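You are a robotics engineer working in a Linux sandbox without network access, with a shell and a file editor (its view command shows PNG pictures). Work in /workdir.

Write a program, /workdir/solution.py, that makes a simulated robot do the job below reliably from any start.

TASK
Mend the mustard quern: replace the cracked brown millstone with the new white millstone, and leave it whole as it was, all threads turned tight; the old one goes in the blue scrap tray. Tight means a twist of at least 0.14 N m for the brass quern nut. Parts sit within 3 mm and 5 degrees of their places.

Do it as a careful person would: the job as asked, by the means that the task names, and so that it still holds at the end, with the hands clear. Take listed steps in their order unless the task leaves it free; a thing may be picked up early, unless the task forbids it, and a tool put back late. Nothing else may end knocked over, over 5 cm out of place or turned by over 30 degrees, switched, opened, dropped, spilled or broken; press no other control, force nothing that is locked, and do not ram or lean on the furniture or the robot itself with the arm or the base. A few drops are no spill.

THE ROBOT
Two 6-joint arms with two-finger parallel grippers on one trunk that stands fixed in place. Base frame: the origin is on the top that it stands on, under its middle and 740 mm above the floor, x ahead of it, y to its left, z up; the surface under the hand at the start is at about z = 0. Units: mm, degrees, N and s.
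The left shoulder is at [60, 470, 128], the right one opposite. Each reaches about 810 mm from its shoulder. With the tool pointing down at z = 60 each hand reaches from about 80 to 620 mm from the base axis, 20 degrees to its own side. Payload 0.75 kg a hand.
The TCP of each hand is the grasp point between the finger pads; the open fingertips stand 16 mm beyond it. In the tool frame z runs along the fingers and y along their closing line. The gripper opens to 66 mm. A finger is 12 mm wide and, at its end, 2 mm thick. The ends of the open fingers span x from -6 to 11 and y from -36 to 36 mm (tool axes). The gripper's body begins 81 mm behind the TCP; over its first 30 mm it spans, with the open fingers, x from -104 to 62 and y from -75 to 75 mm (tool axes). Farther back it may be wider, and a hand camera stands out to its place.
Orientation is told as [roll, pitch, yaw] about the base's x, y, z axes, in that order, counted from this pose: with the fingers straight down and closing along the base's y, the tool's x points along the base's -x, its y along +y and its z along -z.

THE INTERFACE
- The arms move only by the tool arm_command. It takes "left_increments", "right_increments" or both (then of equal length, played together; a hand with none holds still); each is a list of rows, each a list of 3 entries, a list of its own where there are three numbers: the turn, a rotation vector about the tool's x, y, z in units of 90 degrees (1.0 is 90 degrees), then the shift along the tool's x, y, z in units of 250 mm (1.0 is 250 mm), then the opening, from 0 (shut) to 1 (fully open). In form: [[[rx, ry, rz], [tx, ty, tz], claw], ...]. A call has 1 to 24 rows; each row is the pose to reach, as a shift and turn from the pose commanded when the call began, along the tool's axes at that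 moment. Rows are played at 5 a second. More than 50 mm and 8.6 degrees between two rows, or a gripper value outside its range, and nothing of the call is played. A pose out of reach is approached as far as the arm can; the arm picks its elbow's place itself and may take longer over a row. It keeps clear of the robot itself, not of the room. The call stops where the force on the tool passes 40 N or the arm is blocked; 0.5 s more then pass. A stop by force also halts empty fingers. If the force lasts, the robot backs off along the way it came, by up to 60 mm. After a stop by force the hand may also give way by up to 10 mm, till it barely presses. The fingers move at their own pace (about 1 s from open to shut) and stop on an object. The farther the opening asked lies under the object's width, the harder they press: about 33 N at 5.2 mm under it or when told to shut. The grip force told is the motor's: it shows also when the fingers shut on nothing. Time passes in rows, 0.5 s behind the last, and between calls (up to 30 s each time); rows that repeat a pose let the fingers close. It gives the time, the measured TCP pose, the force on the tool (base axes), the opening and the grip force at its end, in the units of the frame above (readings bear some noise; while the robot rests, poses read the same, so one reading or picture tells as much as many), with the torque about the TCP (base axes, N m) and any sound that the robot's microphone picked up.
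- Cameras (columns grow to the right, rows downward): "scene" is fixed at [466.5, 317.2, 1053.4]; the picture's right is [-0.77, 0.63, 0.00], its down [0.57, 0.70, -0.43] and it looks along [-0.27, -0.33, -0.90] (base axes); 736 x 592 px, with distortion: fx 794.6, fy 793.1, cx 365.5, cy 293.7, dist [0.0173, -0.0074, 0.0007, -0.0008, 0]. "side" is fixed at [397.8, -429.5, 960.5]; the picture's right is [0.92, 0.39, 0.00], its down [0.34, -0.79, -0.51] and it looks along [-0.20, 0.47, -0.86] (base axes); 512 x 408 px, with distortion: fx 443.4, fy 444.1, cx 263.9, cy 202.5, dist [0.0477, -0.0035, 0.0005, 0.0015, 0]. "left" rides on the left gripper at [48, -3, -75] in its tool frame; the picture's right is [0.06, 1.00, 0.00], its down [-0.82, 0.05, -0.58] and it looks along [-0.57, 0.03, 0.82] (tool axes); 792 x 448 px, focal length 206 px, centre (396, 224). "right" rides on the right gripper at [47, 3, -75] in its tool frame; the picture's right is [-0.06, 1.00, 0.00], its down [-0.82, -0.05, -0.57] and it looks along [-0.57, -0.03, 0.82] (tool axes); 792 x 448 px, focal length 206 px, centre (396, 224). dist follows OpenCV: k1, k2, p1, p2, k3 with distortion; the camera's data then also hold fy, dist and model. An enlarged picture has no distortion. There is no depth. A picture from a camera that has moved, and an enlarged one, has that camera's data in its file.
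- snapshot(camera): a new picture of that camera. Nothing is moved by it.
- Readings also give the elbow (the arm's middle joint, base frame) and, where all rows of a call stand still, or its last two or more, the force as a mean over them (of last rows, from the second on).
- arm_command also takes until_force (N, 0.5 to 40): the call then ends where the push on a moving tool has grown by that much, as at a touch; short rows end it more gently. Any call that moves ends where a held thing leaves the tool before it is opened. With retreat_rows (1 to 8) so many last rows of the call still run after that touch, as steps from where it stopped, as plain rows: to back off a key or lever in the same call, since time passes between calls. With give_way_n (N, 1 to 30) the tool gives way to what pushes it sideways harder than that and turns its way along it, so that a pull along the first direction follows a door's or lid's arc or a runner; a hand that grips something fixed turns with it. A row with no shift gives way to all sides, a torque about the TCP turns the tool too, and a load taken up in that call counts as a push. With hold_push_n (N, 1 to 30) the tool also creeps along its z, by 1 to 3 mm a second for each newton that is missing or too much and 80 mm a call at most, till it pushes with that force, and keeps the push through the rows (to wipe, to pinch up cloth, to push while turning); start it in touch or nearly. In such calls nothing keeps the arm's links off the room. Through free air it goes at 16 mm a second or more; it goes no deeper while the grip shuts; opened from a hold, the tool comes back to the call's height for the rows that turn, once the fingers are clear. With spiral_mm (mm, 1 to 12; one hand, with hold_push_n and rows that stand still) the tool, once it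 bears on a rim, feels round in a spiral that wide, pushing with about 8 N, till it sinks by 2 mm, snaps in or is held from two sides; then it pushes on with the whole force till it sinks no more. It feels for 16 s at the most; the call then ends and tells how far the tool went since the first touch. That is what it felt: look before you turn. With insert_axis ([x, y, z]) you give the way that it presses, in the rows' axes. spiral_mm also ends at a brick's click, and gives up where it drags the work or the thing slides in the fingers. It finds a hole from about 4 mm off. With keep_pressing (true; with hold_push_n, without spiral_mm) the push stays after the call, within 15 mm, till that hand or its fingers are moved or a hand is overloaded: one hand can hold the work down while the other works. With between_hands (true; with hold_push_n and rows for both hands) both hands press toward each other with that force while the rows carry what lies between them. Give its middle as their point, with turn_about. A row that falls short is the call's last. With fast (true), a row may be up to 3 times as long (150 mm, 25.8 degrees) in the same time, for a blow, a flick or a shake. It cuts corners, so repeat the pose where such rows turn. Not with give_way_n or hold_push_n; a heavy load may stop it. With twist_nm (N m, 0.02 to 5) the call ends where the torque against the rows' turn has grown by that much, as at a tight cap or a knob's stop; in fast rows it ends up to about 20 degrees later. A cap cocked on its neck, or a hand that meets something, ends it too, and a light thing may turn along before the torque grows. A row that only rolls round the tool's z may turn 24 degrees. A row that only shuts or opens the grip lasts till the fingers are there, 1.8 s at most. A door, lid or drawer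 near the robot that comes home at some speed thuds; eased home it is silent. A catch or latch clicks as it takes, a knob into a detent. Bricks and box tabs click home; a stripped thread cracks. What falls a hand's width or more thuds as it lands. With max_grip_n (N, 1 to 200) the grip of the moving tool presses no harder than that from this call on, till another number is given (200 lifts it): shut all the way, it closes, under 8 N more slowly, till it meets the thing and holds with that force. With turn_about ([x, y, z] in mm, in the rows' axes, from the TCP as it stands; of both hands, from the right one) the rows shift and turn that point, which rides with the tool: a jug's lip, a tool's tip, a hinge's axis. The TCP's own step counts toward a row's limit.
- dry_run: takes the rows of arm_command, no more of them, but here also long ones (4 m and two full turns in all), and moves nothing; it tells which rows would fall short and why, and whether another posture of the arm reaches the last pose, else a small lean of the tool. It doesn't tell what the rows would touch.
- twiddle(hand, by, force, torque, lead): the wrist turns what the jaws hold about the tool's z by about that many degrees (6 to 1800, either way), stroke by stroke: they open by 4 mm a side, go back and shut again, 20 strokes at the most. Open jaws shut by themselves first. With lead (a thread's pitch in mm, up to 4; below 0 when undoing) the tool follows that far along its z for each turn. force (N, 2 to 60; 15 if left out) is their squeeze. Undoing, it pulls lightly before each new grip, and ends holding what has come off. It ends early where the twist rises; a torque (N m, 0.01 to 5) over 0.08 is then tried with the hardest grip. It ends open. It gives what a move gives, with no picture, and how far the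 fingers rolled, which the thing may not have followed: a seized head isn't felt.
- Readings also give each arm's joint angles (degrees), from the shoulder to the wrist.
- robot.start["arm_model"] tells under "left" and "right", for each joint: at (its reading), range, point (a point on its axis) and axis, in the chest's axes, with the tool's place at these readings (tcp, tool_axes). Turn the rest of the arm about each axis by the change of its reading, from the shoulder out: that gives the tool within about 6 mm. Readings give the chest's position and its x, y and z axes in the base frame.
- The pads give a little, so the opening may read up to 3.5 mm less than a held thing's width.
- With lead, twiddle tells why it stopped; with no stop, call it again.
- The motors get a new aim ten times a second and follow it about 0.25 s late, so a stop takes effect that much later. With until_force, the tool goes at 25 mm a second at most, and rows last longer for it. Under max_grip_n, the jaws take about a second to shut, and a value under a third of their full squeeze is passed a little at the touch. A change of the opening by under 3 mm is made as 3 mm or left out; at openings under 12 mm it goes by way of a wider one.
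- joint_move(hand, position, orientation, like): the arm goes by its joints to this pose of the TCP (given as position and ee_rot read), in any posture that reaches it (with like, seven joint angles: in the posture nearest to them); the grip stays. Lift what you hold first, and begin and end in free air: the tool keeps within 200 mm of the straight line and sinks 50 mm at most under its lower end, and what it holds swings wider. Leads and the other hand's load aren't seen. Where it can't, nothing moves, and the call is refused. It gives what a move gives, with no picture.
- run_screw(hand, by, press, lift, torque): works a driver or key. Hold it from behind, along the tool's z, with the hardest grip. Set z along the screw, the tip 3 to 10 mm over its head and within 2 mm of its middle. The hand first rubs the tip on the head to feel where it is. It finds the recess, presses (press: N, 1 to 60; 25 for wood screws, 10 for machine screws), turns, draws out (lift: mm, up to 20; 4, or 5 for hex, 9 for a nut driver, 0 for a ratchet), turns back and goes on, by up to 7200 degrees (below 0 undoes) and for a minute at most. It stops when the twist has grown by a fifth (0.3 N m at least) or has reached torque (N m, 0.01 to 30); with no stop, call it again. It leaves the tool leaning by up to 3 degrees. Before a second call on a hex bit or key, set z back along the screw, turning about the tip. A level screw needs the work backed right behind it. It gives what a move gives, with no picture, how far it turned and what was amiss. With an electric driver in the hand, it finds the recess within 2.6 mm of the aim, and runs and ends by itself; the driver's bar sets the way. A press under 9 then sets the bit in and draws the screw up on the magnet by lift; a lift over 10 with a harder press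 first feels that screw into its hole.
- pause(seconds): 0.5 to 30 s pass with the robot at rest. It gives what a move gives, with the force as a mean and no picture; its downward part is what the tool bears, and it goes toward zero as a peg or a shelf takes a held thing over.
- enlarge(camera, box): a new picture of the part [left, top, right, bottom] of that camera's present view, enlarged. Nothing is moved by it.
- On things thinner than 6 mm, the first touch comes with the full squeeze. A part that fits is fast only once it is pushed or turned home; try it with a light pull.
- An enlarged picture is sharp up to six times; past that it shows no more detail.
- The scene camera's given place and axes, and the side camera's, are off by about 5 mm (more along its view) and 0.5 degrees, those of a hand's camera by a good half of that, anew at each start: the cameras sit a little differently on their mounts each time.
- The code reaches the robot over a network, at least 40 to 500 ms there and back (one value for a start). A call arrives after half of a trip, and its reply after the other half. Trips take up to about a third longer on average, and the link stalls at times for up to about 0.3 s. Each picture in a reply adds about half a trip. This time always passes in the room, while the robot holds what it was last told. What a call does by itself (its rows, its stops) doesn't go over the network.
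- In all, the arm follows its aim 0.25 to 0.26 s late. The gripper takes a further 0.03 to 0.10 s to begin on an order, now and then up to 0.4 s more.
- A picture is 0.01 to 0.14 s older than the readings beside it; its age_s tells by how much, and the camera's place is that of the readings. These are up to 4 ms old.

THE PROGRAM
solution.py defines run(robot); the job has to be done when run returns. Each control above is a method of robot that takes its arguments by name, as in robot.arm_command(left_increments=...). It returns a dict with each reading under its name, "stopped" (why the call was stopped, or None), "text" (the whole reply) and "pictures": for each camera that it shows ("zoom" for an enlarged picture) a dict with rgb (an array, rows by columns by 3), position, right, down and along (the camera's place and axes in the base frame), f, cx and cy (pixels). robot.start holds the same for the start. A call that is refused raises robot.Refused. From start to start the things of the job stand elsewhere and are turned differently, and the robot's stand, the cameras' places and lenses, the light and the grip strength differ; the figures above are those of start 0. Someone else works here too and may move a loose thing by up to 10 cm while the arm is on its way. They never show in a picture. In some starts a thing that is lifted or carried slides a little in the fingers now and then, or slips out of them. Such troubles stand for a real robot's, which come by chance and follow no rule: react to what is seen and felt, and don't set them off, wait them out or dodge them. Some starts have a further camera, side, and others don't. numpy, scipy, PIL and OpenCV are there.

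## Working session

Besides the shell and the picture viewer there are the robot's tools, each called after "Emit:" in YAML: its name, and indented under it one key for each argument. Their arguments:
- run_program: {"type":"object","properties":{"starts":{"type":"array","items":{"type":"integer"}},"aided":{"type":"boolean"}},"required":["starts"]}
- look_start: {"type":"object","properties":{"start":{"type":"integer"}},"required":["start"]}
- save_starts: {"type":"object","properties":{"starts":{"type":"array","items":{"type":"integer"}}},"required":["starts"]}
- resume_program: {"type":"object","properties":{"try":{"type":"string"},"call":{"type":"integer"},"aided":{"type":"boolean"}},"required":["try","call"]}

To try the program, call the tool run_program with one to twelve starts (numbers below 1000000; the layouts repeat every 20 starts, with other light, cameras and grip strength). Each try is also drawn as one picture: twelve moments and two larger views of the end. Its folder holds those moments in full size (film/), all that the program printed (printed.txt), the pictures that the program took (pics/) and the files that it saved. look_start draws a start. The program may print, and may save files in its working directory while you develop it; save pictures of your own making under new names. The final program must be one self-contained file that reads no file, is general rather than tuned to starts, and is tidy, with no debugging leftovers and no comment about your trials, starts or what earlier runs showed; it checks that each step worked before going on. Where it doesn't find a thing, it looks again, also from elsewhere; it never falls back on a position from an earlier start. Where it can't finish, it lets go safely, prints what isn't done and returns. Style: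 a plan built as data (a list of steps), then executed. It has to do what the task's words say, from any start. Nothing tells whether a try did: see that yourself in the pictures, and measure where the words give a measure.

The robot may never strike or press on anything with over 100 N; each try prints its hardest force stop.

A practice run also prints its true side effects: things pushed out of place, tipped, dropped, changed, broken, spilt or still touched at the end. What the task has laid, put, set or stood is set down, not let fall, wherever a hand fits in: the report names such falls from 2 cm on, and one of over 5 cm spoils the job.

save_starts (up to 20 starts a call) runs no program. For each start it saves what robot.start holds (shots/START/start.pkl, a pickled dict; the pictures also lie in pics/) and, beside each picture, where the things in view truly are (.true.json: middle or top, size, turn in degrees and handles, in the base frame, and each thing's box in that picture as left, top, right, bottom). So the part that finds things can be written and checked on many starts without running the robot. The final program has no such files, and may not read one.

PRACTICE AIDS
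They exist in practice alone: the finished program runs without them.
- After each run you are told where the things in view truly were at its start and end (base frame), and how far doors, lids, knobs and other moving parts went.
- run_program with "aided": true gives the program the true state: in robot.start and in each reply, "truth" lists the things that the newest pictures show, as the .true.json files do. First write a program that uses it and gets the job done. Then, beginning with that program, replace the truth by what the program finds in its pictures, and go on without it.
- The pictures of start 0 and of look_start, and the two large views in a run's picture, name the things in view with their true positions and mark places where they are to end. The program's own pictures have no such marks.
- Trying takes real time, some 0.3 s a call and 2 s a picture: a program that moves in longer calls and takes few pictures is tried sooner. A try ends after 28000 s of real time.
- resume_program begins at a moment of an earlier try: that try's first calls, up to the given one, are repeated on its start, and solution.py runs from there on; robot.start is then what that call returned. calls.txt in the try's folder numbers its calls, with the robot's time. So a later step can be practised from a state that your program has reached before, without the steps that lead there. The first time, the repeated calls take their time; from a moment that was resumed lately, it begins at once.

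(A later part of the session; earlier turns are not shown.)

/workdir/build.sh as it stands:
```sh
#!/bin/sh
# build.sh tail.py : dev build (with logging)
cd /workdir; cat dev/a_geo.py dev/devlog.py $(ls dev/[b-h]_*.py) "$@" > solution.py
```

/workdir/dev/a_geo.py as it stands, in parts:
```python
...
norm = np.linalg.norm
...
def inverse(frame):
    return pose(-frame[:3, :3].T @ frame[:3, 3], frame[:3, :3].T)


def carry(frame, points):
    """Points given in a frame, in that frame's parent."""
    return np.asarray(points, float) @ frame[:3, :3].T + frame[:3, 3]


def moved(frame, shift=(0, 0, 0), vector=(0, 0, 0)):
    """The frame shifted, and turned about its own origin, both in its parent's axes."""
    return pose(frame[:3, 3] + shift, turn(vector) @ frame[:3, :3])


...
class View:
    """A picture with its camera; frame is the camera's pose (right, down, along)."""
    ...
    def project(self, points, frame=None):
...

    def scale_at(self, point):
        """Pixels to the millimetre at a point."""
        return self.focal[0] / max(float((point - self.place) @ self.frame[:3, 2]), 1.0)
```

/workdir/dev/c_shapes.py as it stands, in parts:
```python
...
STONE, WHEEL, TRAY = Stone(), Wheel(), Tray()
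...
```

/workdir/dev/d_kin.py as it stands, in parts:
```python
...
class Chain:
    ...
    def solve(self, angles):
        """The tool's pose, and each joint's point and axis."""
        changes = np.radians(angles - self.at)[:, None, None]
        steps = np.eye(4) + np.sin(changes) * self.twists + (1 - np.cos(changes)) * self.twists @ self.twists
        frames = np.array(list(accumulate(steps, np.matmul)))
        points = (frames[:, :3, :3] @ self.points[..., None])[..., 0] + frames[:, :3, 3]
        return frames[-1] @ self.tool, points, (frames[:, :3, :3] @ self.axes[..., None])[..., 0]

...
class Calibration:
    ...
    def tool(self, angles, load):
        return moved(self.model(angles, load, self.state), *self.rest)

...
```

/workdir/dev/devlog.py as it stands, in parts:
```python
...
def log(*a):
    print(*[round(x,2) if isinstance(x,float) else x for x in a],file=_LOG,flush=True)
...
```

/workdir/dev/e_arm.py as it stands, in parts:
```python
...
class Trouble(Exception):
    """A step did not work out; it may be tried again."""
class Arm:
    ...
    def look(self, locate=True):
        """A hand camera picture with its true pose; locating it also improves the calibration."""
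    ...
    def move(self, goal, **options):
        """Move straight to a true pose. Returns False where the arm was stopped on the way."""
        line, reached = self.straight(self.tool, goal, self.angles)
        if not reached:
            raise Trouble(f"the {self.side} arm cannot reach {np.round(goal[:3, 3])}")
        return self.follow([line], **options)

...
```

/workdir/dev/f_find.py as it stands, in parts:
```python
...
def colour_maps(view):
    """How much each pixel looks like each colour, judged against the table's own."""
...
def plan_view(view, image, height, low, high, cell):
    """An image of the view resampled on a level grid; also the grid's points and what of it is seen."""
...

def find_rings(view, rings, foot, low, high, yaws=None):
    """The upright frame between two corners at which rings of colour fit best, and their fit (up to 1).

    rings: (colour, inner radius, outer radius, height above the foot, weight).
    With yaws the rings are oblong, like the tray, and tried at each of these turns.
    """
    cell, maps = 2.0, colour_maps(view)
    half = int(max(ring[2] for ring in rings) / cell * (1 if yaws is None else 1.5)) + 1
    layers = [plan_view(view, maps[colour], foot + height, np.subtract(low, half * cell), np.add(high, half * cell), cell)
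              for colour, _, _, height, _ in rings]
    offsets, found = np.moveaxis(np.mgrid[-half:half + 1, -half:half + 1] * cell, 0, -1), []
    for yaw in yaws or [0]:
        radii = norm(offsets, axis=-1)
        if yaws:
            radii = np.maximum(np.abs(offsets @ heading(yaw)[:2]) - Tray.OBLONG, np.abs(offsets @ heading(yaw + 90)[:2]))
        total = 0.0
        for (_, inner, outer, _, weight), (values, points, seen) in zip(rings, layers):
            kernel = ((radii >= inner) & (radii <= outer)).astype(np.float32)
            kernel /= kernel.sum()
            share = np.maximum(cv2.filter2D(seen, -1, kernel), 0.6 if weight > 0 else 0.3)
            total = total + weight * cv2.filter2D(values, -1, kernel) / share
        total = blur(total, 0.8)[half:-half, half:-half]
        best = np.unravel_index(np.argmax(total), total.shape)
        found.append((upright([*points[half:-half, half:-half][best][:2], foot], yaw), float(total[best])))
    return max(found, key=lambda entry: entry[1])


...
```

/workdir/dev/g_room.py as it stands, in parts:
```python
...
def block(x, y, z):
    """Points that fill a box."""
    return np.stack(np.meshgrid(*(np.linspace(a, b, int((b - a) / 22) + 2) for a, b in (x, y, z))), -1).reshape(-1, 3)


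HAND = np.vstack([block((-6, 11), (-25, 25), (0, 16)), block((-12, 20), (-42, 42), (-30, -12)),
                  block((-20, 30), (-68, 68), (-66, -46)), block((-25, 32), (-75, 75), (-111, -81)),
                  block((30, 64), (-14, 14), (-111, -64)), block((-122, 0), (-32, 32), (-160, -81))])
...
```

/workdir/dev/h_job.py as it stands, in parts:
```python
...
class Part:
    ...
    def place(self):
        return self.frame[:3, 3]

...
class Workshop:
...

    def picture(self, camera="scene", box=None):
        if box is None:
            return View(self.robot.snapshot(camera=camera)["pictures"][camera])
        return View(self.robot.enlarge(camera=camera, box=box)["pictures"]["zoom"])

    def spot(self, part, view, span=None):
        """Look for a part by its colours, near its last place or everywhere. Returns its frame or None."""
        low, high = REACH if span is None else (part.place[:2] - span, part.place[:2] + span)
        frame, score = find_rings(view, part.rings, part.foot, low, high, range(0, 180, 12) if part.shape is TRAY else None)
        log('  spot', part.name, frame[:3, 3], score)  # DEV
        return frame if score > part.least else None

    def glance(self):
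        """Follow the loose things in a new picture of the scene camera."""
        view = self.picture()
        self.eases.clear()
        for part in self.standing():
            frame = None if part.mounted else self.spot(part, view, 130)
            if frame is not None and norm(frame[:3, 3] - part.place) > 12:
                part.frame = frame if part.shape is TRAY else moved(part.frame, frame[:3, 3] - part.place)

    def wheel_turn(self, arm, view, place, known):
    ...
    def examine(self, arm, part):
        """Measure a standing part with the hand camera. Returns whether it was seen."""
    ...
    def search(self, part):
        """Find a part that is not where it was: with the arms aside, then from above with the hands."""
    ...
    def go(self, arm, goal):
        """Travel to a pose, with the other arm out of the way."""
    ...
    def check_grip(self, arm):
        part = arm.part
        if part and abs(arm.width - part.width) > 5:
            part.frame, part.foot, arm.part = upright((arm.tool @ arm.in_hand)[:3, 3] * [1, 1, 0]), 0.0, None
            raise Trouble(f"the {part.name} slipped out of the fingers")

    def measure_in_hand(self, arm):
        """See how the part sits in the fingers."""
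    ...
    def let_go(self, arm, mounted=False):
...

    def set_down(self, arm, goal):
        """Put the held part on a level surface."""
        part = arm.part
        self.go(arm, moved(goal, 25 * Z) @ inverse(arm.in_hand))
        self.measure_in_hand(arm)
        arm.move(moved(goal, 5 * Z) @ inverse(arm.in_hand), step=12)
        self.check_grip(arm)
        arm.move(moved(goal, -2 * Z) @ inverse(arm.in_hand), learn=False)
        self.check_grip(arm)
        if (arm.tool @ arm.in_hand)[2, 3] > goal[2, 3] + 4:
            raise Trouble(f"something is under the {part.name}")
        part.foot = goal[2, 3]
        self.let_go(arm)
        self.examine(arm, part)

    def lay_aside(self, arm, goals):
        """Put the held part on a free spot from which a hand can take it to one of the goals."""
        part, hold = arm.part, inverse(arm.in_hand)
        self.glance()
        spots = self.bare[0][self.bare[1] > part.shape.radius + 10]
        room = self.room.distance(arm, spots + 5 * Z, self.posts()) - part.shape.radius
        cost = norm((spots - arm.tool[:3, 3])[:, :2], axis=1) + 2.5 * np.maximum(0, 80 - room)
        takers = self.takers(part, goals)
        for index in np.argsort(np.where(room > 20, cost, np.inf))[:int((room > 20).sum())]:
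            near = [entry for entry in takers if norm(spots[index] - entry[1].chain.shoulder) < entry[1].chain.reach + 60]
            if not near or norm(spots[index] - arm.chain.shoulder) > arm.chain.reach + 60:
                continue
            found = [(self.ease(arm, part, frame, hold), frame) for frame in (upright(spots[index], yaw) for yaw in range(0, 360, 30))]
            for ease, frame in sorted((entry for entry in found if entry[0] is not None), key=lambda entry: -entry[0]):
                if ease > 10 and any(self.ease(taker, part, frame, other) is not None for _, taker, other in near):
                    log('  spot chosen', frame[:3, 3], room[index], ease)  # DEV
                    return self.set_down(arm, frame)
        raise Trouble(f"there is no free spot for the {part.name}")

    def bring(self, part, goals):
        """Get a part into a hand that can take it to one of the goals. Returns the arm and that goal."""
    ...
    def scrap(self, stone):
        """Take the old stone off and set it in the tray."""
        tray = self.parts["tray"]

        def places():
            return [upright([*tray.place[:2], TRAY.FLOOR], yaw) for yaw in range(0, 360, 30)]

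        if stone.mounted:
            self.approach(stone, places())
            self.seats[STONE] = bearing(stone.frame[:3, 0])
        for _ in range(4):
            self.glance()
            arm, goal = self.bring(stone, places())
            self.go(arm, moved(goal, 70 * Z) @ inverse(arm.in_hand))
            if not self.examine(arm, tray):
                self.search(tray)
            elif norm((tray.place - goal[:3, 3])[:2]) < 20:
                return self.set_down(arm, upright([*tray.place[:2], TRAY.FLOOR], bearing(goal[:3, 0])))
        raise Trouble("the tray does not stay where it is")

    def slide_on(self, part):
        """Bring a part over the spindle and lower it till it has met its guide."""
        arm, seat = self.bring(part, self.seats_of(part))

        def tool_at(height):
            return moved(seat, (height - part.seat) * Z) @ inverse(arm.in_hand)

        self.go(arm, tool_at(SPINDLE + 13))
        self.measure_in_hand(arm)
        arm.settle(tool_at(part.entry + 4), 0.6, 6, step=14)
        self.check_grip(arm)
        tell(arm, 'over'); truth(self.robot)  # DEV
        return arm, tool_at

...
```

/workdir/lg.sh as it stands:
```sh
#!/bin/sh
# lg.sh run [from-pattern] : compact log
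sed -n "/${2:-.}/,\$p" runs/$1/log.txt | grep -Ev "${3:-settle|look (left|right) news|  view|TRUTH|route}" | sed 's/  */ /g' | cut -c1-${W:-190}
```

View /tmp/m.png

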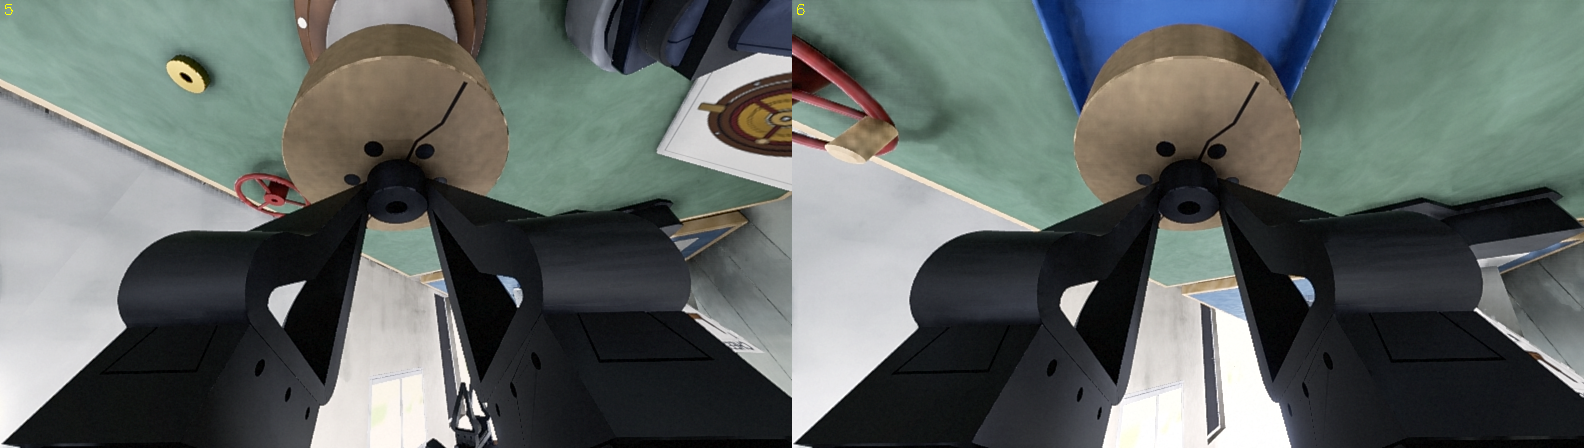

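```bash
cd /workdir; python3 - <<'E'
p='/workdir/dev/a_geo.py';s=open(p).read()
s=s.replace('''    def scale_at(self, point):''','''    def hide(self, points):
        """Mark what lies behind a convex body as not seen."""
        cv2.fillConvexPoly(self.clear, cv2.convexHull(self.project(points).astype(np.int32)), 0)

    def scale_at(self, point):''')
open(p,'w').write(s)
p='/workdir/dev/f_find.py';s=open(p).read()
s=s.replace('''def find_rings(''','''def share_of(view, colour, place, radius):
    """How much of what is seen of a level disc has a colour; 1 if hardly any of it is seen."""
    values, points, seen = plan_view(view, colour_maps(view)[colour], place[2], place - radius, place + radius, 2.0)
    within = norm(points - place, axis=-1) < radius
    return (values[within].sum() + 20) / (seen[within].sum() + 20)


def find_rings(''')
open(p,'w').write(s)
p='/workdir/dev/h_job.py';s=open(p).read()
a=s.index('    def picture(');b=s.index('    def spot(')
s=s[:a]+'''    def picture(self, camera="scene", box=None):
        """A picture of a fixed camera, or a part of it, with what the arms hide marked."""
        if box is None:
            view = View(self.robot.snapshot(camera=camera)["pictures"][camera])
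        else:
            view = View(self.robot.enlarge(camera=camera, box=box)["pictures"]["zoom"])
        for arm in self.arms:
            joints, cube = arm.chain.solve(arm.angles)[1], block(*[(-36, 36)] * 3)
            for link in ((1, 2), (2, 4), (4, 5)):
                view.hide((joints[link, None] + cube).reshape(-1, 3))
            for points in (HAND[HAND[:, 0] > -26], HAND[HAND[:, 0] < -26]):
                view.hide(carry(arm.tool, points))
            if arm.part:
                view.hide(carry(arm.tool @ arm.in_hand, arm.part.hull))
        return view

'''+s[b:]
a=s.index('    def set_down(');b=s.index('    def lay_aside(')
s=s[:a]+'''    def surface_is(self, arm, colour, goal):
        """Whether what the hand camera sees round the held part's goal has the colour that it should."""
        view = arm.look(locate=False)
        view.hide(carry(arm.tool @ arm.in_hand, arm.part.hull * [1.05, 1.05, 1]))
        share = share_of(view, colour, goal[:3, 3], arm.part.shape.radius + 12)
        log('  surface', colour, share)  # DEV
        return share > 0.8

    def lower(self, arm, goal):
        """Lower the held part with care. Returns False if it comes to rest on something on the way."""
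        for _ in range(3):
            before = arm.tool[2, 3]
            arrived = arm.move(goal @ inverse(arm.in_hand), step=8, until_force=14)
            self.check_grip(arm)
            if arrived or arm.tool[2, 3] > before - 1.5:
                break
        return (arm.tool @ arm.in_hand)[2, 3] < goal[2, 3] + 4

    def set_down(self, arm, goal, colour="table"):
        """Put the held part on a level surface. Returns False, still holding it, if that is not free."""
        part = arm.part
        self.go(arm, moved(goal, 48 * Z) @ inverse(arm.in_hand))
        self.measure_in_hand(arm)
        if not (self.surface_is(arm, colour, goal) and self.lower(arm, moved(goal, 4 * Z))):
            return False
        arm.move(moved(goal, -2.5 * Z) @ inverse(arm.in_hand), learn=False)
        self.check_grip(arm)
        if (arm.tool @ arm.in_hand)[2, 3] > goal[2, 3] + 3.5 or colour == "blue" and not self.surface_is(arm, colour, goal):
            return False
        part.foot = goal[2, 3]
        self.let_go(arm)
        return True

'''+s[b:]
s=s.replace('''                    return self.set_down(arm, frame)
''','''                    if self.set_down(arm, frame):
                        return self.examine(arm, part)
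                    self.bare[1][norm(self.bare[0] - frame[:3, 3], axis=1) < 90] = 0
                    raise Trouble(f"the spot for the {part.name} is taken")
''')
a=s.index('        for _ in range(4):\n            self.glance()');b=s.index('    def slide_on')
s=s[:a]+'''        for _ in range(4):
            self.glance()
            arm, _ = self.bring(stone, places())
            self.glance()
            arm, goal = self.bring(stone, places())
            if self.set_down(arm, goal, "blue"):
                return
            self.search(tray)
        raise Trouble("the stone does not go into the tray")

'''+s[b:]
s=s.replace("> 12:\n                part.frame = frame if","> (4 if part.shape is TRAY else 15):\n                part.frame = frame if")
open(p,'w').write(s)
E
./build.sh dev/z_plan.py
```

```text
(no output)
```

Emit:
resume_program:
  try: "014_start0"
  call: 109
  aided: true

```text
start 0: the program ran to its end; ended at 346 s after 69 calls; force stops 0; side effects: none; picture: runs/016_start0/film.png
truly, at the start (base frame, mm): new white millstone middle [147.0, -279.0, 21.0], turned 156.0 degrees; yellow stone cover middle [182.0, -70.0, 73.0], turned 90.0 degrees; red hand wheel middle [182.0, -69.0, 122.0], turned 90.0 degrees; brass quern nut middle [182.0, -70.0, 133.0], turned 90.0 degrees; quern scrap top [233.0, 105.0, 4.0], turned 60.0 degrees
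truly, at the end (base frame, mm): new white millstone middle [182.0, -71.0, 69.0], turned 150.0 degrees; yellow stone cover middle [181.0, -70.0, 73.0], turned 90.0 degrees; red hand wheel middle [441.0, -17.0, 32.0], turned 119.0 degrees; brass quern nut middle [359.0, -159.0, 7.0], turned 35.0 degrees; cracked brown millstone middle [232.0, 107.0, 25.0], turned 90.0 degrees; quern scrap top [233.0, 106.0, 4.0], turned 60.0 degrees; blue scrap tray middle [233.0, 106.0, 15.0], turned 60.0 degrees; quern leaflet middle [-166.0, 38.0, 133.0], turned 89.0 degrees
put the hand wheel back: no hand can get at the hand wheel
put the hand wheel back: no hand can get at the hand wheel
```

```bash
cd /workdir; ./lg.sh $(ls runs | tail -1) . "settle|look (left|right) news|  view|route|  spot [^c]|spot cover" | head -90
```

```text
##### put the cracked millstone in the scrap tray
 examine cracked millstone [191.2 -72.65 47.21] 30.26 0.96
 examine cracked millstone [191.35 -72.69 47.02] 30.27 0.95
 reach cracked millstone [191.28 -72.55 47.17] 0.96
 reach cracked millstone [191.45 -72.04 47.34] 0.96
gripped 239.5 tool [190.66 -73.71 93.33] w 26.6 33.4 F [ 0. 0.1 -0.1] [0.19, -0.03, 0.07] 
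 TRUTH NEW 147,-279,21 y156 t0 | COV 340,-318,38 y60 t0 | WHL 441,-17,32 y119 t0 | NUT 359,-159,7 y35 t0 | OLD 182,-70,69 y90 t0 |
 in hand cracked millstone [16. -0.25 43.82] [ 0.08 -0.68 -0. ] 0.94
 in hand cracked millstone [16.07 -0.22 43.99] [-0.54 0.34 0. ] 0.98
 surface blue 1.0
 surface blue 1.0
letting go 254.5 tool [238.52 101.47 50.47] w 25.7 32.6 F [-0.6 -0.2 -2. ] [-0.28, -0.01, -0.05] 
 TRUTH NEW 147,-279,21 y156 t0 | COV 340,-318,38 y60 t0 | WHL 441,-17,32 y119 t0 | NUT 359,-159,7 y35 t0 | OLD 232,107,25 y90 t0 |
 TRUTH NEW 147,-279,21 y156 t0 | COV 340,-318,38 y60 t0 | WHL 441,-17,32 y119 t0 | NUT 359,-159,7 y35 t0 | OLD 232,107,25 y90 t0 |
== STATE 7 call 131
##### put the white millstone on
 examine white millstone [ 157.46 -281.47 -0.63] -24.12 1.0
 reach white millstone [ 157.49 -281.43 -0.78] 0.97
 reach white millstone [ 157.56 -281.47 -0.92] 0.98
gripped 272.7 tool [ 158.59 -280.13 43.6 ] w 27.6 33.0 F [-0.1 0.6 -0.9] [0.04, 0.07, -0.04] 
 TRUTH NEW 147,-279,21 y156 t0 | COV 340,-318,38 y60 t0 | WHL 441,-17,32 y119 t0 | NUT 359,-159,7 y35 t0 | OLD 232,107,25 y90 t0 |
 in hand white millstone [ 1.57 -0.27 44.47] [-0.47 -0.34 -0. ] 1.0
 in hand white millstone [ 1.55 -0.32 44.31] [-0.73 -0.06 -0. ] 0.99
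over 289.4 tool [191.43 -72.72 184.6 ] w 27.6 32.8 F [-1.2 -3.6 -7.5] [0.15, 0.02, 0.01] 
 TRUTH NEW 181,-71,162 y150 t0 | COV 340,-318,38 y60 t0 | WHL 441,-17,32 y119 t0 | NUT 359,-159,7 y35 t0 | OLD 232,107,25 y90 t0 |
entered 291.2 tool [192.55 -72.3 173.21] w 27.6 33.1 F [-1. -3. -6.6] [0.15, 0.01, 0.02] 
 TRUTH NEW 182,-71,151 y150 t1 | COV 340,-318,38 y60 t0 | WHL 441,-17,32 y119 t0 | NUT 359,-159,7 y35 t0 | OLD 232,107,25 y90 t0 |
letting go 296.4 tool [192.62 -71.28 91.88] w 27.6 32.8 F [ 0.7 1.5 -4.3] [-0.04, 0.1, 0.02] 
 TRUTH NEW 183,-70,69 y150 t0 | COV 340,-318,38 y60 t0 | WHL 441,-17,32 y119 t0 | NUT 359,-159,7 y35 t0 | OLD 232,107,25 y90 t0 |
 examine white millstone [191.72 -73.27 47.38] -29.81 0.98
 TRUTH NEW 183,-70,69 y150 t0 | COV 340,-318,38 y60 t0 | WHL 441,-17,32 y119 t0 | NUT 359,-159,7 y35 t0 | OLD 232,107,25 y90 t0 |
== STATE 8 call 155
##### put the cover back
 examine cover [ 350.53 -320.03 0.32] -30.28 0.97
 reach cover [ 350.62 -320. 0.48] 0.97
 reach cover [ 350.49 -320.09 0.47] 0.99
gripped 317.5 tool [ 353.96 -318.37 74.37] w 25.7 0.1 F [-1.7 -0.5 -2.6] [0.07, -0.04, -0.03] 
 TRUTH NEW 183,-70,69 y150 t0 | COV 340,-318,39 y60 t0 | WHL 441,-17,32 y119 t0 | NUT 359,-159,7 y35 t0 | OLD 232,107,25 y90 t0 |
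 in hand cover [ 3.72 -0.02 73.8 ] [-0.05 0.46 0. ] 0.99
 in hand cover [ 3.82 -0.15 73.85] [-0.2 0.19 0. ] 0.98
over 336.7 tool [192.78 -70.87 152.16] w 25.9 0.0 F [ 0.5 2.1 -1.4] [0.14, 0.0, -0.04] 
 TRUTH NEW 183,-70,69 y150 t0 | COV 182,-70,116 y90 t1 | WHL 441,-17,32 y119 t0 | NUT 359,-159,7 y35 t0 | OLD 232,107,25 y90 t0 |
entered 338.5 tool [191.81 -72.28 141.69] w 25.9 0.0 F [ 0.4 -2.1 -4. ] [0.22, -0.06, -0.01] 
 TRUTH NEW 182,-71,69 y150 t0 | COV 181,-72,106 y90 t1 | WHL 441,-17,32 y119 t0 | NUT 359,-159,7 y35 t0 | OLD 232,107,25 y90 t0 |
letting go 342.4 tool [191.69 -70.42 109.23] w 25.9 0.1 F [1. 4.1 1.6] [-0.04, 0.1, -0.04] 
 TRUTH NEW 182,-71,69 y150 t0 | COV 181,-70,73 y90 t0 | WHL 441,-17,32 y119 t0 | NUT 359,-159,7 y35 t0 | OLD 232,107,25 y90 t0 |
 examine cover [190.75 -73.35 34.91] -0.08 1.0
 TRUTH NEW 182,-71,69 y150 t0 | COV 181,-70,73 y90 t0 | WHL 441,-17,32 y119 t0 | NUT 359,-159,7 y35 t0 | OLD 232,107,25 y90 t0 |
== STATE 9 call 178
##### put the hand wheel back
!!! TROUBLE no hand can get at the hand wheel
!!! TROUBLE no hand can get at the hand wheel
```

```bash
cd /workdir; ls; ls dev; ls runs | tail -20; wc -l dev/*.py
```

```text
build.sh
dev
lg.sh
mont.py
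pics
runs
shots
solution.py
start0
sv.py
a_geo.py
b_table.py
base0.py
c_shapes.py
d_kin.py
devlog.py
e1.py
e2.py
e_arm.py
env.py
f_find.py
g_room.py
h_job.py
resume.txt
viz.py
x3.py
x4.py
x5.py
x6.py
z_plan.py
002_start14
003_start0
004_start0
004_start2
004_start26
005_start0
006_start0
007_start0
007_start2
008_start0
009_start0
010_start0
011_start0
012_start0
013_start0
014_start0
014_start1
015_start0
016_start0
  142 dev/a_geo.py
  127 dev/b_table.py
   29 dev/base0.py
  263 dev/c_shapes.py
  115 dev/d_kin.py
   61 dev/devlog.py
   17 dev/e1.py
   29 dev/e2.py
  182 dev/e_arm.py
    5 dev/env.py
  140 dev/f_find.py
   82 dev/g_room.py
  516 dev/h_job.py
   37 dev/viz.py
   11 dev/x3.py
   33 dev/x4.py
   35 dev/x5.py
   32 dev/x6.py
   37 dev/z_plan.py
 1893 total
```

```bash
cd /workdir; cat dev/a_geo.py dev/devlog.py dev/b_table.py
```

```text
"""Replace the cracked millstone of the mustard quern.

The scene camera maps the table's grain and finds the things on it. The hand cameras locate
themselves on that map, which calibrates the arms, and measure every part before it is gripped
and again in the fingers. The job itself is the list that make_plan() returns.
"""
from itertools import accumulate

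import cv2
import numpy as np
from scipy.optimize import least_squares
from scipy.spatial.transform import Rotation

# ---------------------------------------------------------------- geometry

X, Y, Z = np.eye(3)
DOWN = np.diag([-1.0, 1.0, -1.0])
norm = np.linalg.norm


def turn(vector):
    """Rotation matrix of a rotation vector in degrees."""
    return cv2.Rodrigues(np.radians(np.asarray(vector, float)))[0]


def turn_of(matrix):
    """Rotation vector in degrees of a rotation matrix or a pose."""
    return Rotation.from_matrix(matrix[:3, :3]).as_rotvec(degrees=True)


def pose(place=(0, 0, 0), axes=None):
    result = np.eye(4)
    result[:3, 3] = place
    if axes is not None:
        result[:3, :3] = axes
    return result


def inverse(frame):
    return pose(-frame[:3, :3].T @ frame[:3, 3], frame[:3, :3].T)


def carry(frame, points):
    """Points given in a frame, in that frame's parent."""
    return np.asarray(points, float) @ frame[:3, :3].T + frame[:3, 3]


def moved(frame, shift=(0, 0, 0), vector=(0, 0, 0)):
    """The frame shifted, and turned about its own origin, both in its parent's axes."""
    return pose(frame[:3, 3] + shift, turn(vector) @ frame[:3, :3])


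def gap(start, end):
    """Shift and turn that lead from one frame to another, in their parent's axes."""
    return end[:3, 3] - start[:3, 3], turn_of(end[:3, :3] @ start[:3, :3].T)


def between(start, end, share):
    shift, vector = gap(start, end)
    return moved(start, shift * share, vector * share)


def heading(degrees):
    return np.array([np.cos(np.radians(degrees)), np.sin(np.radians(degrees)), 0.0])


def bearing(vector):
    return float(np.degrees(np.arctan2(vector[1], vector[0])))


def wrap(degrees, period=360.0):
    return (degrees + period / 2) % period - period / 2


def tilt_of(frame):
    return float(np.degrees(np.arccos(np.clip(frame[2, 2], -1, 1))))


def upright(place, yaw=0.0):
    return pose(place, turn(Z * yaw))


def pointing_down(place, yaw=0.0):
    return pose(place, turn(Z * yaw) @ DOWN)


def blur(image, sigma):
    return cv2.GaussianBlur(np.asarray(image, np.float32), (0, 0), sigma)


def disc(radius):
    size = 2 * int(round(radius)) + 1
    return cv2.getStructuringElement(cv2.MORPH_ELLIPSE, (size, size))


def sample(image, pixels):
    """Bilinear samples of an image; zero outside it."""
    pixels = np.asarray(pixels, np.float32)
    grid = pixels if pixels.ndim == 3 else pixels[None]
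    values = cv2.remap(image, grid[..., 0], grid[..., 1], cv2.INTER_LINEAR)
    return values if pixels.ndim == 3 else values[0]


class View:
    """A picture with its camera; frame is the camera's pose (right, down, along)."""

    def __init__(self, picture):
        self.rgb = np.asarray(picture["rgb"], np.float32)
        axes = np.array([picture["right"], picture["down"], picture["along"]], float).T
        self.frame = pose(picture["position"], Rotation.from_matrix(axes).as_matrix())
        self.focal = np.array([picture["f"], picture.get("fy", picture["f"])], float)
        self.centre = np.array([picture["cx"], picture["cy"]], float) - 0.5
        self.dist = np.array(picture.get("dist", np.zeros(5)), float)
        self.size = np.array(self.rgb.shape[1::-1])
        self.clear = np.ones(self.rgb.shape[:2], np.float32)

    @property
    def place(self):
        return self.frame[:3, 3]

    def project(self, points, frame=None):
        local = carry(inverse(self.frame if frame is None else frame), points)
        depth = np.maximum(local[..., 2], 1e-3)
        x, y = np.clip(local[..., 0] / depth, -20, 20), np.clip(local[..., 1] / depth, -20, 20)
        if self.dist.any():
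            k1, k2, p1, p2, k3 = self.dist
            r = np.minimum(x * x + y * y, 1.5)
            gain = 1 + r * (k1 + r * (k2 + r * k3))
            x, y = (x * gain + 2 * p1 * x * y + p2 * (r + 2 * x * x),
                    y * gain + 2 * p2 * x * y + p1 * (r + 2 * y * y))
        return np.stack([x, y], -1) * self.focal + self.centre

    def inside(self, pixels, margin=0):
        return np.all((pixels >= margin) & (pixels <= self.size - 1 - margin), axis=-1)

    def hide(self, points):
        """Mark what lies behind a convex body as not seen."""
        cv2.fillConvexPoly(self.clear, cv2.convexHull(self.project(points).astype(np.int32)), 0)

    def scale_at(self, point):
        """Pixels to the millimetre at a point."""
        return self.focal[0] / max(float((point - self.place) @ self.frame[:3, 2]), 1.0)
import pickle, time
np.set_printoptions(precision=2,suppress=True,linewidth=220)
_LOG=open('log.txt','a'); _VIEWS=[]
def log(*a):
    print(*[round(x,2) if isinstance(x,float) else x for x in a],file=_LOG,flush=True)
def keep_view(v):
    _VIEWS.append(1)
    pickle.dump(dict(png=cv2.imencode('.png',v.rgb.astype(np.uint8))[1],frame=v.frame,focal=v.focal,centre=v.centre,dist=v.dist,clear=cv2.imencode('.png',v.clear.astype(np.uint8))[1]),open('view%03d.pkl'%len(_VIEWS),'wb'))
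    log('  view',len(_VIEWS))
import os, io
class Counted:
    def __init__(s,robot,n=0): s.__dict__.update(_r=robot,n=n,start=robot.start,Refused=robot.Refused,last=None)
    def __getattr__(s,name):
        f=getattr(s._r,name)
        def g(**k):
            s.n+=1; s.last=f(**k); return s.last
        return g
def _named():
    return {k:v for k,v in globals().items() if (isinstance(v,type) and v.__module__==__name__) or (k.isupper() and type(v).__module__==__name__) or (callable(v) and getattr(v,'__module__',0)==__name__)}
def save_state(obj,robot,tag):
    ids={id(v):k for k,v in _named().items()}; ids[id(robot)]='@robot'
    class P(pickle.Pickler):
        def persistent_id(s,o):
            if isinstance(o,np.ndarray) and o.shape==(920,1240,3): return '@points'
            if isinstance(o,np.ndarray) and o.shape==(920,1240):
                import hashlib; h='map_'+hashlib.md5(o.tobytes()).hexdigest()[:8]+'.npy'
                if not os.path.exists(h): np.save(h,o.astype(np.float16))
                return '@'+h
            return ids.get(id(o))
        def reducer_override(s,o):
            if isinstance(o,View):
                d={k:v for k,v in o.__dict__.items() if k!='maps'}; d['rgb']=o.rgb.astype(np.uint8); d['clear']=o.clear.astype(np.uint8)
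                return _unview,(d,)
            return NotImplemented
    P(open(f'state_{tag}.pkl','wb')).dump((robot.n,len(_VIEWS),obj)); log('== STATE',tag,'call',robot.n)
def _unview(d):
    v=View.__new__(View); v.__dict__.update(d); v.rgb=v.rgb.astype(np.float32); v.clear=v.clear.astype(np.float32); return v
def load_state(path,robot):
    class U(pickle.Unpickler):
        def persistent_load(s,k):
            if k=='@robot': return robot
            if k=='@points': return TableMap().points
            if k.startswith('@map'): return np.load(os.path.join(os.path.dirname(path),k[1:])).astype(np.float32)
            return globals()[k]
    n,v,obj=U(open(path,'rb')).load()
    if robot is not None: robot.n=n
    return obj
def resumed(robot):
    if robot.start.get('time_s',1)>0:
        st=load_state(open('/workdir/dev/resume.txt').read().strip(),robot)
        for k,p in make_parts().items():
            o=st[0].parts[k];o.__dict__={**o.__dict__,**{a:b for a,b in p.__dict__.items() if a not in ('frame','foot','mounted') or a not in o.__dict__}}
        return st
def truth(robot,fresh=False,only=''):
    r=robot.snapshot(camera='scene') if fresh or 'truth' not in (robot.last or {}) else robot.last
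    log('  TRUTH',*['%s %d,%d,%d y%d t%d |'%({'new':'NEW','yel':'COV','red':'WHL','bra':'NUT','cra':'OLD'}.get(t['name'][:3],t['name']),*t['centre'],t['yaw'],t['tilt']) for t in r.get('truth',[]) if 'centre' in t and 'leaf' not in t['name'] and 'tray' not in t['name'] and (not only or any(o in t['name'] for o in only.split()))])
def tell(a,t):
    r=a.reply;s=a.side;log(t,r['time_s'],'tool',a.tool[:3,3],'w',a.width,r[s+'_gripper_force'],'F',a.force,r[s+'_ft_torque'],r['stopped'] or '',*[l for l in r['text'].split('\n') if not l.startswith(('left_','right_','chest','time')) and 'joints allow' not in l])
def zoom_at(robot,sc,p,half=75):
    c=sc.project(p);h=half*sc.scale_at(p)
    v=View(robot.enlarge(camera='scene',box=[max(0,int(c[0]-h*1.24)),max(0,int(c[1]-h)),min(736,int(c[0]+h*1.24)),min(592,int(c[1]+h))])['pictures']['zoom']);keep_view(v);return v


# ---------------------------------------------------------------- the table's grain

def tint(rgb):
    """Log ratios red/green and blue/green, which do not change with the brightness."""
    logs = np.log(rgb + 6.0)
    return np.stack([logs[..., 0] - logs[..., 1], logs[..., 2] - logs[..., 1]], -1)


def table_colour(view):
    """The table's colour in a picture: that of the commonest green."""
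    rgb = blur(view.rgb, 2)[::3, ::3].reshape(-1, 3)
    tints = tint(rgb)
    green = (rgb[:, 1] > 45) & (tints.sum(1) < -0.22) & (tints.max(1) < 0.12) & (tints.min(1) > -0.75)
    if green.sum() < 50:
        return np.array([90.0, 130.0, 105.0])
    middle = np.median(tints[green], axis=0)
    for _ in range(3):
        near = green & (norm(tints - middle, axis=1) < 0.12)
        if near.sum() < 25:
            return np.median(rgb[green], axis=0)
        middle = tints[near].mean(0)
    return np.median(rgb[near], axis=0)


def table_mask(view, colour):
    rgb = blur(view.rgb, 1.2)
    change = tint(rgb) - tint(colour)
    return ((norm(change, axis=-1) < 0.2) & (change.sum(-1) < 0.25)
            & (rgb[..., 1] > 0.35 * colour[1])).astype(np.float32) * view.clear


class TableMap:
    """The grain of the table top from above, one cell to the millimetre."""

    LOW, HIGH = np.array([-200, -620]), np.array([720, 620])
    PATCH = 24

    def __init__(self):
        x, y = np.meshgrid(*(np.arange(a, b, dtype=float) for a, b in zip(self.LOW, self.HIGH)), indexing="ij")
        self.points = np.stack([x, y, np.zeros_like(x)], -1)
        self.total = np.zeros(x.shape, np.float32)
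        self.weight = np.zeros(x.shape, np.float32)

    def flatten(self, view, mask):
        """The picture's grain laid on the map, and how much each cell of it can be trusted."""
        pixels = view.project(self.points).astype(np.float32)
        across = np.gradient(pixels, axis=0), np.gradient(pixels, axis=1)
        area = np.abs(across[0][..., 0] * across[1][..., 1] - across[0][..., 1] * across[1][..., 0])
        detail = area / (np.sqrt((across[0] ** 2).sum(-1) + (across[1] ** 2).sum(-1)) + 1e-6)
        seen = ((sample(mask, pixels) > 0.99) & (detail > 0.22)).astype(np.uint8)
        seen = cv2.erode(cv2.morphologyEx(seen, cv2.MORPH_CLOSE, disc(2)), disc(5)).astype(np.float32)
        light = np.log(view.rgb @ np.float32([0.3, 0.45, 0.25]) + 5)
        light = np.where(area > 3, sample(blur(light, 1.0), pixels), sample(light, pixels))
        grain = (blur(light * seen, 1.1) / (blur(seen, 1.1) + 1e-4)
                 - blur(light * seen, 4) / (blur(seen, 4) + 1e-4)) * seen
        grain /= np.sqrt(blur(grain ** 2, 6) / (blur(seen, 6) + 1e-4) + 2e-5)
        return np.clip(grain, -2.5, 2.5), seen * np.minimum(area, 3)

    def add(self, view):
        grain, trust = self.flatten(view, table_mask(view, table_colour(view)))
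        self.total += grain * trust
        self.weight += trust

    def matches(self, grain, trust, reach, spacing):
        """Rows of (cell in the picture, cell on the map, likeness) for patches of the grain."""
        known = self.total / (self.weight + 1e-6)
        half, found = self.PATCH, []
        share = cv2.blur(((trust > 0) & (self.weight > 0)).astype(np.float32), (2 * half, 2 * half))
        edge = half + reach
        for i in range(edge, grain.shape[0] - edge, spacing):
            for j in range(edge, grain.shape[1] - edge, spacing):
                if share[i, j] < 0.4:
                    continue
                patch = grain[i - half:i + half, j - half:j + half]
                power = patch ** 2
                score = cv2.matchTemplate(known[i - edge:i + edge, j - edge:j + edge], patch, cv2.TM_CCORR)
                score /= power.sum() + 1e-6
                a, b = np.unravel_index(np.argmax(score), score.shape)
                if min(a, b) == 0 or max(a, b) == 2 * reach or score[a, b] < 0.2:
                    continue
                shift = np.array([a + peak_offset(*score[a - 1:a + 2, b]), b + peak_offset(*score[a, b - 1:b + 2])])
                cells = np.arange(-half, half)
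                middle = np.array([i, j]) + np.array([power.sum(1) @ cells, power.sum(0) @ cells]) / power.sum()
                found.append([*middle, *(middle + shift - reach), score[a, b]])
        return np.array(found).reshape(-1, 5)

    def locate(self, view, reach):
        """Correct view.frame by the grain. Returns the fit's information matrix, or None."""
        mask, guess, information = table_mask(view, table_colour(view)), view.frame, None
        for _ in range(6):
            found = self.matches(*self.flatten(view, mask), reach, 20)
            keep = None
            if len(found) >= 10:
                keep = cv2.findHomography(found[:, :2], found[:, 2:4], cv2.RANSAC,
                                          2.5 if reach > 8 else 1.2, maxIters=20000)[1]
            if keep is None or keep.sum() < 10:
                break
            found = found[keep.ravel() > 0]
            ground = np.zeros((len(found), 1))
            pixels = view.project(np.hstack([found[:, :2] + self.LOW, ground]))
            points = np.hstack([found[:, 2:4] + self.LOW, ground])
            rays = np.hstack([(pixels - view.centre) / view.focal, ground + 1])

            def misfit(change):
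                frame = moved(view.frame, change[:3], change[3:])
                along = rays @ frame[:3, :3].T
                hits = frame[:3, 3] - along * (frame[2, 3] / np.minimum(along[:, 2:], -1e-3))
                return ((hits - points)[:, :2] * (np.minimum(found[:, 4:], 0.8) / 0.6) ** 2).ravel()

            fit = least_squares(misfit, np.zeros(6), loss="soft_l1", f_scale=0.3)
            view.frame = moved(view.frame, fit.x[:3], fit.x[3:])
            travel = np.median(norm(found[:, 2:4] - found[:, :2], axis=1))
            if travel < 1.0 and keep.mean() > 0.5:
                information = fit.jac.T @ fit.jac / (6 * max(np.mean(fit.fun ** 2), 0.01))
                self.last = (len(found), keep.mean(), np.sqrt(np.mean(fit.fun ** 2)), np.median(found[:, 4]))  # DEV
                break
            reach = 20 if reach > 20 else 6
        if information is None:
            view.frame = guess
        return information


def peak_offset(before, at, after):
    """Where a parabola through three neighbouring values peaks."""
    return np.clip(0.5 * (before - after) / np.minimum(before - 2 * at + after, -1e-9), -0.5, 0.5)
```

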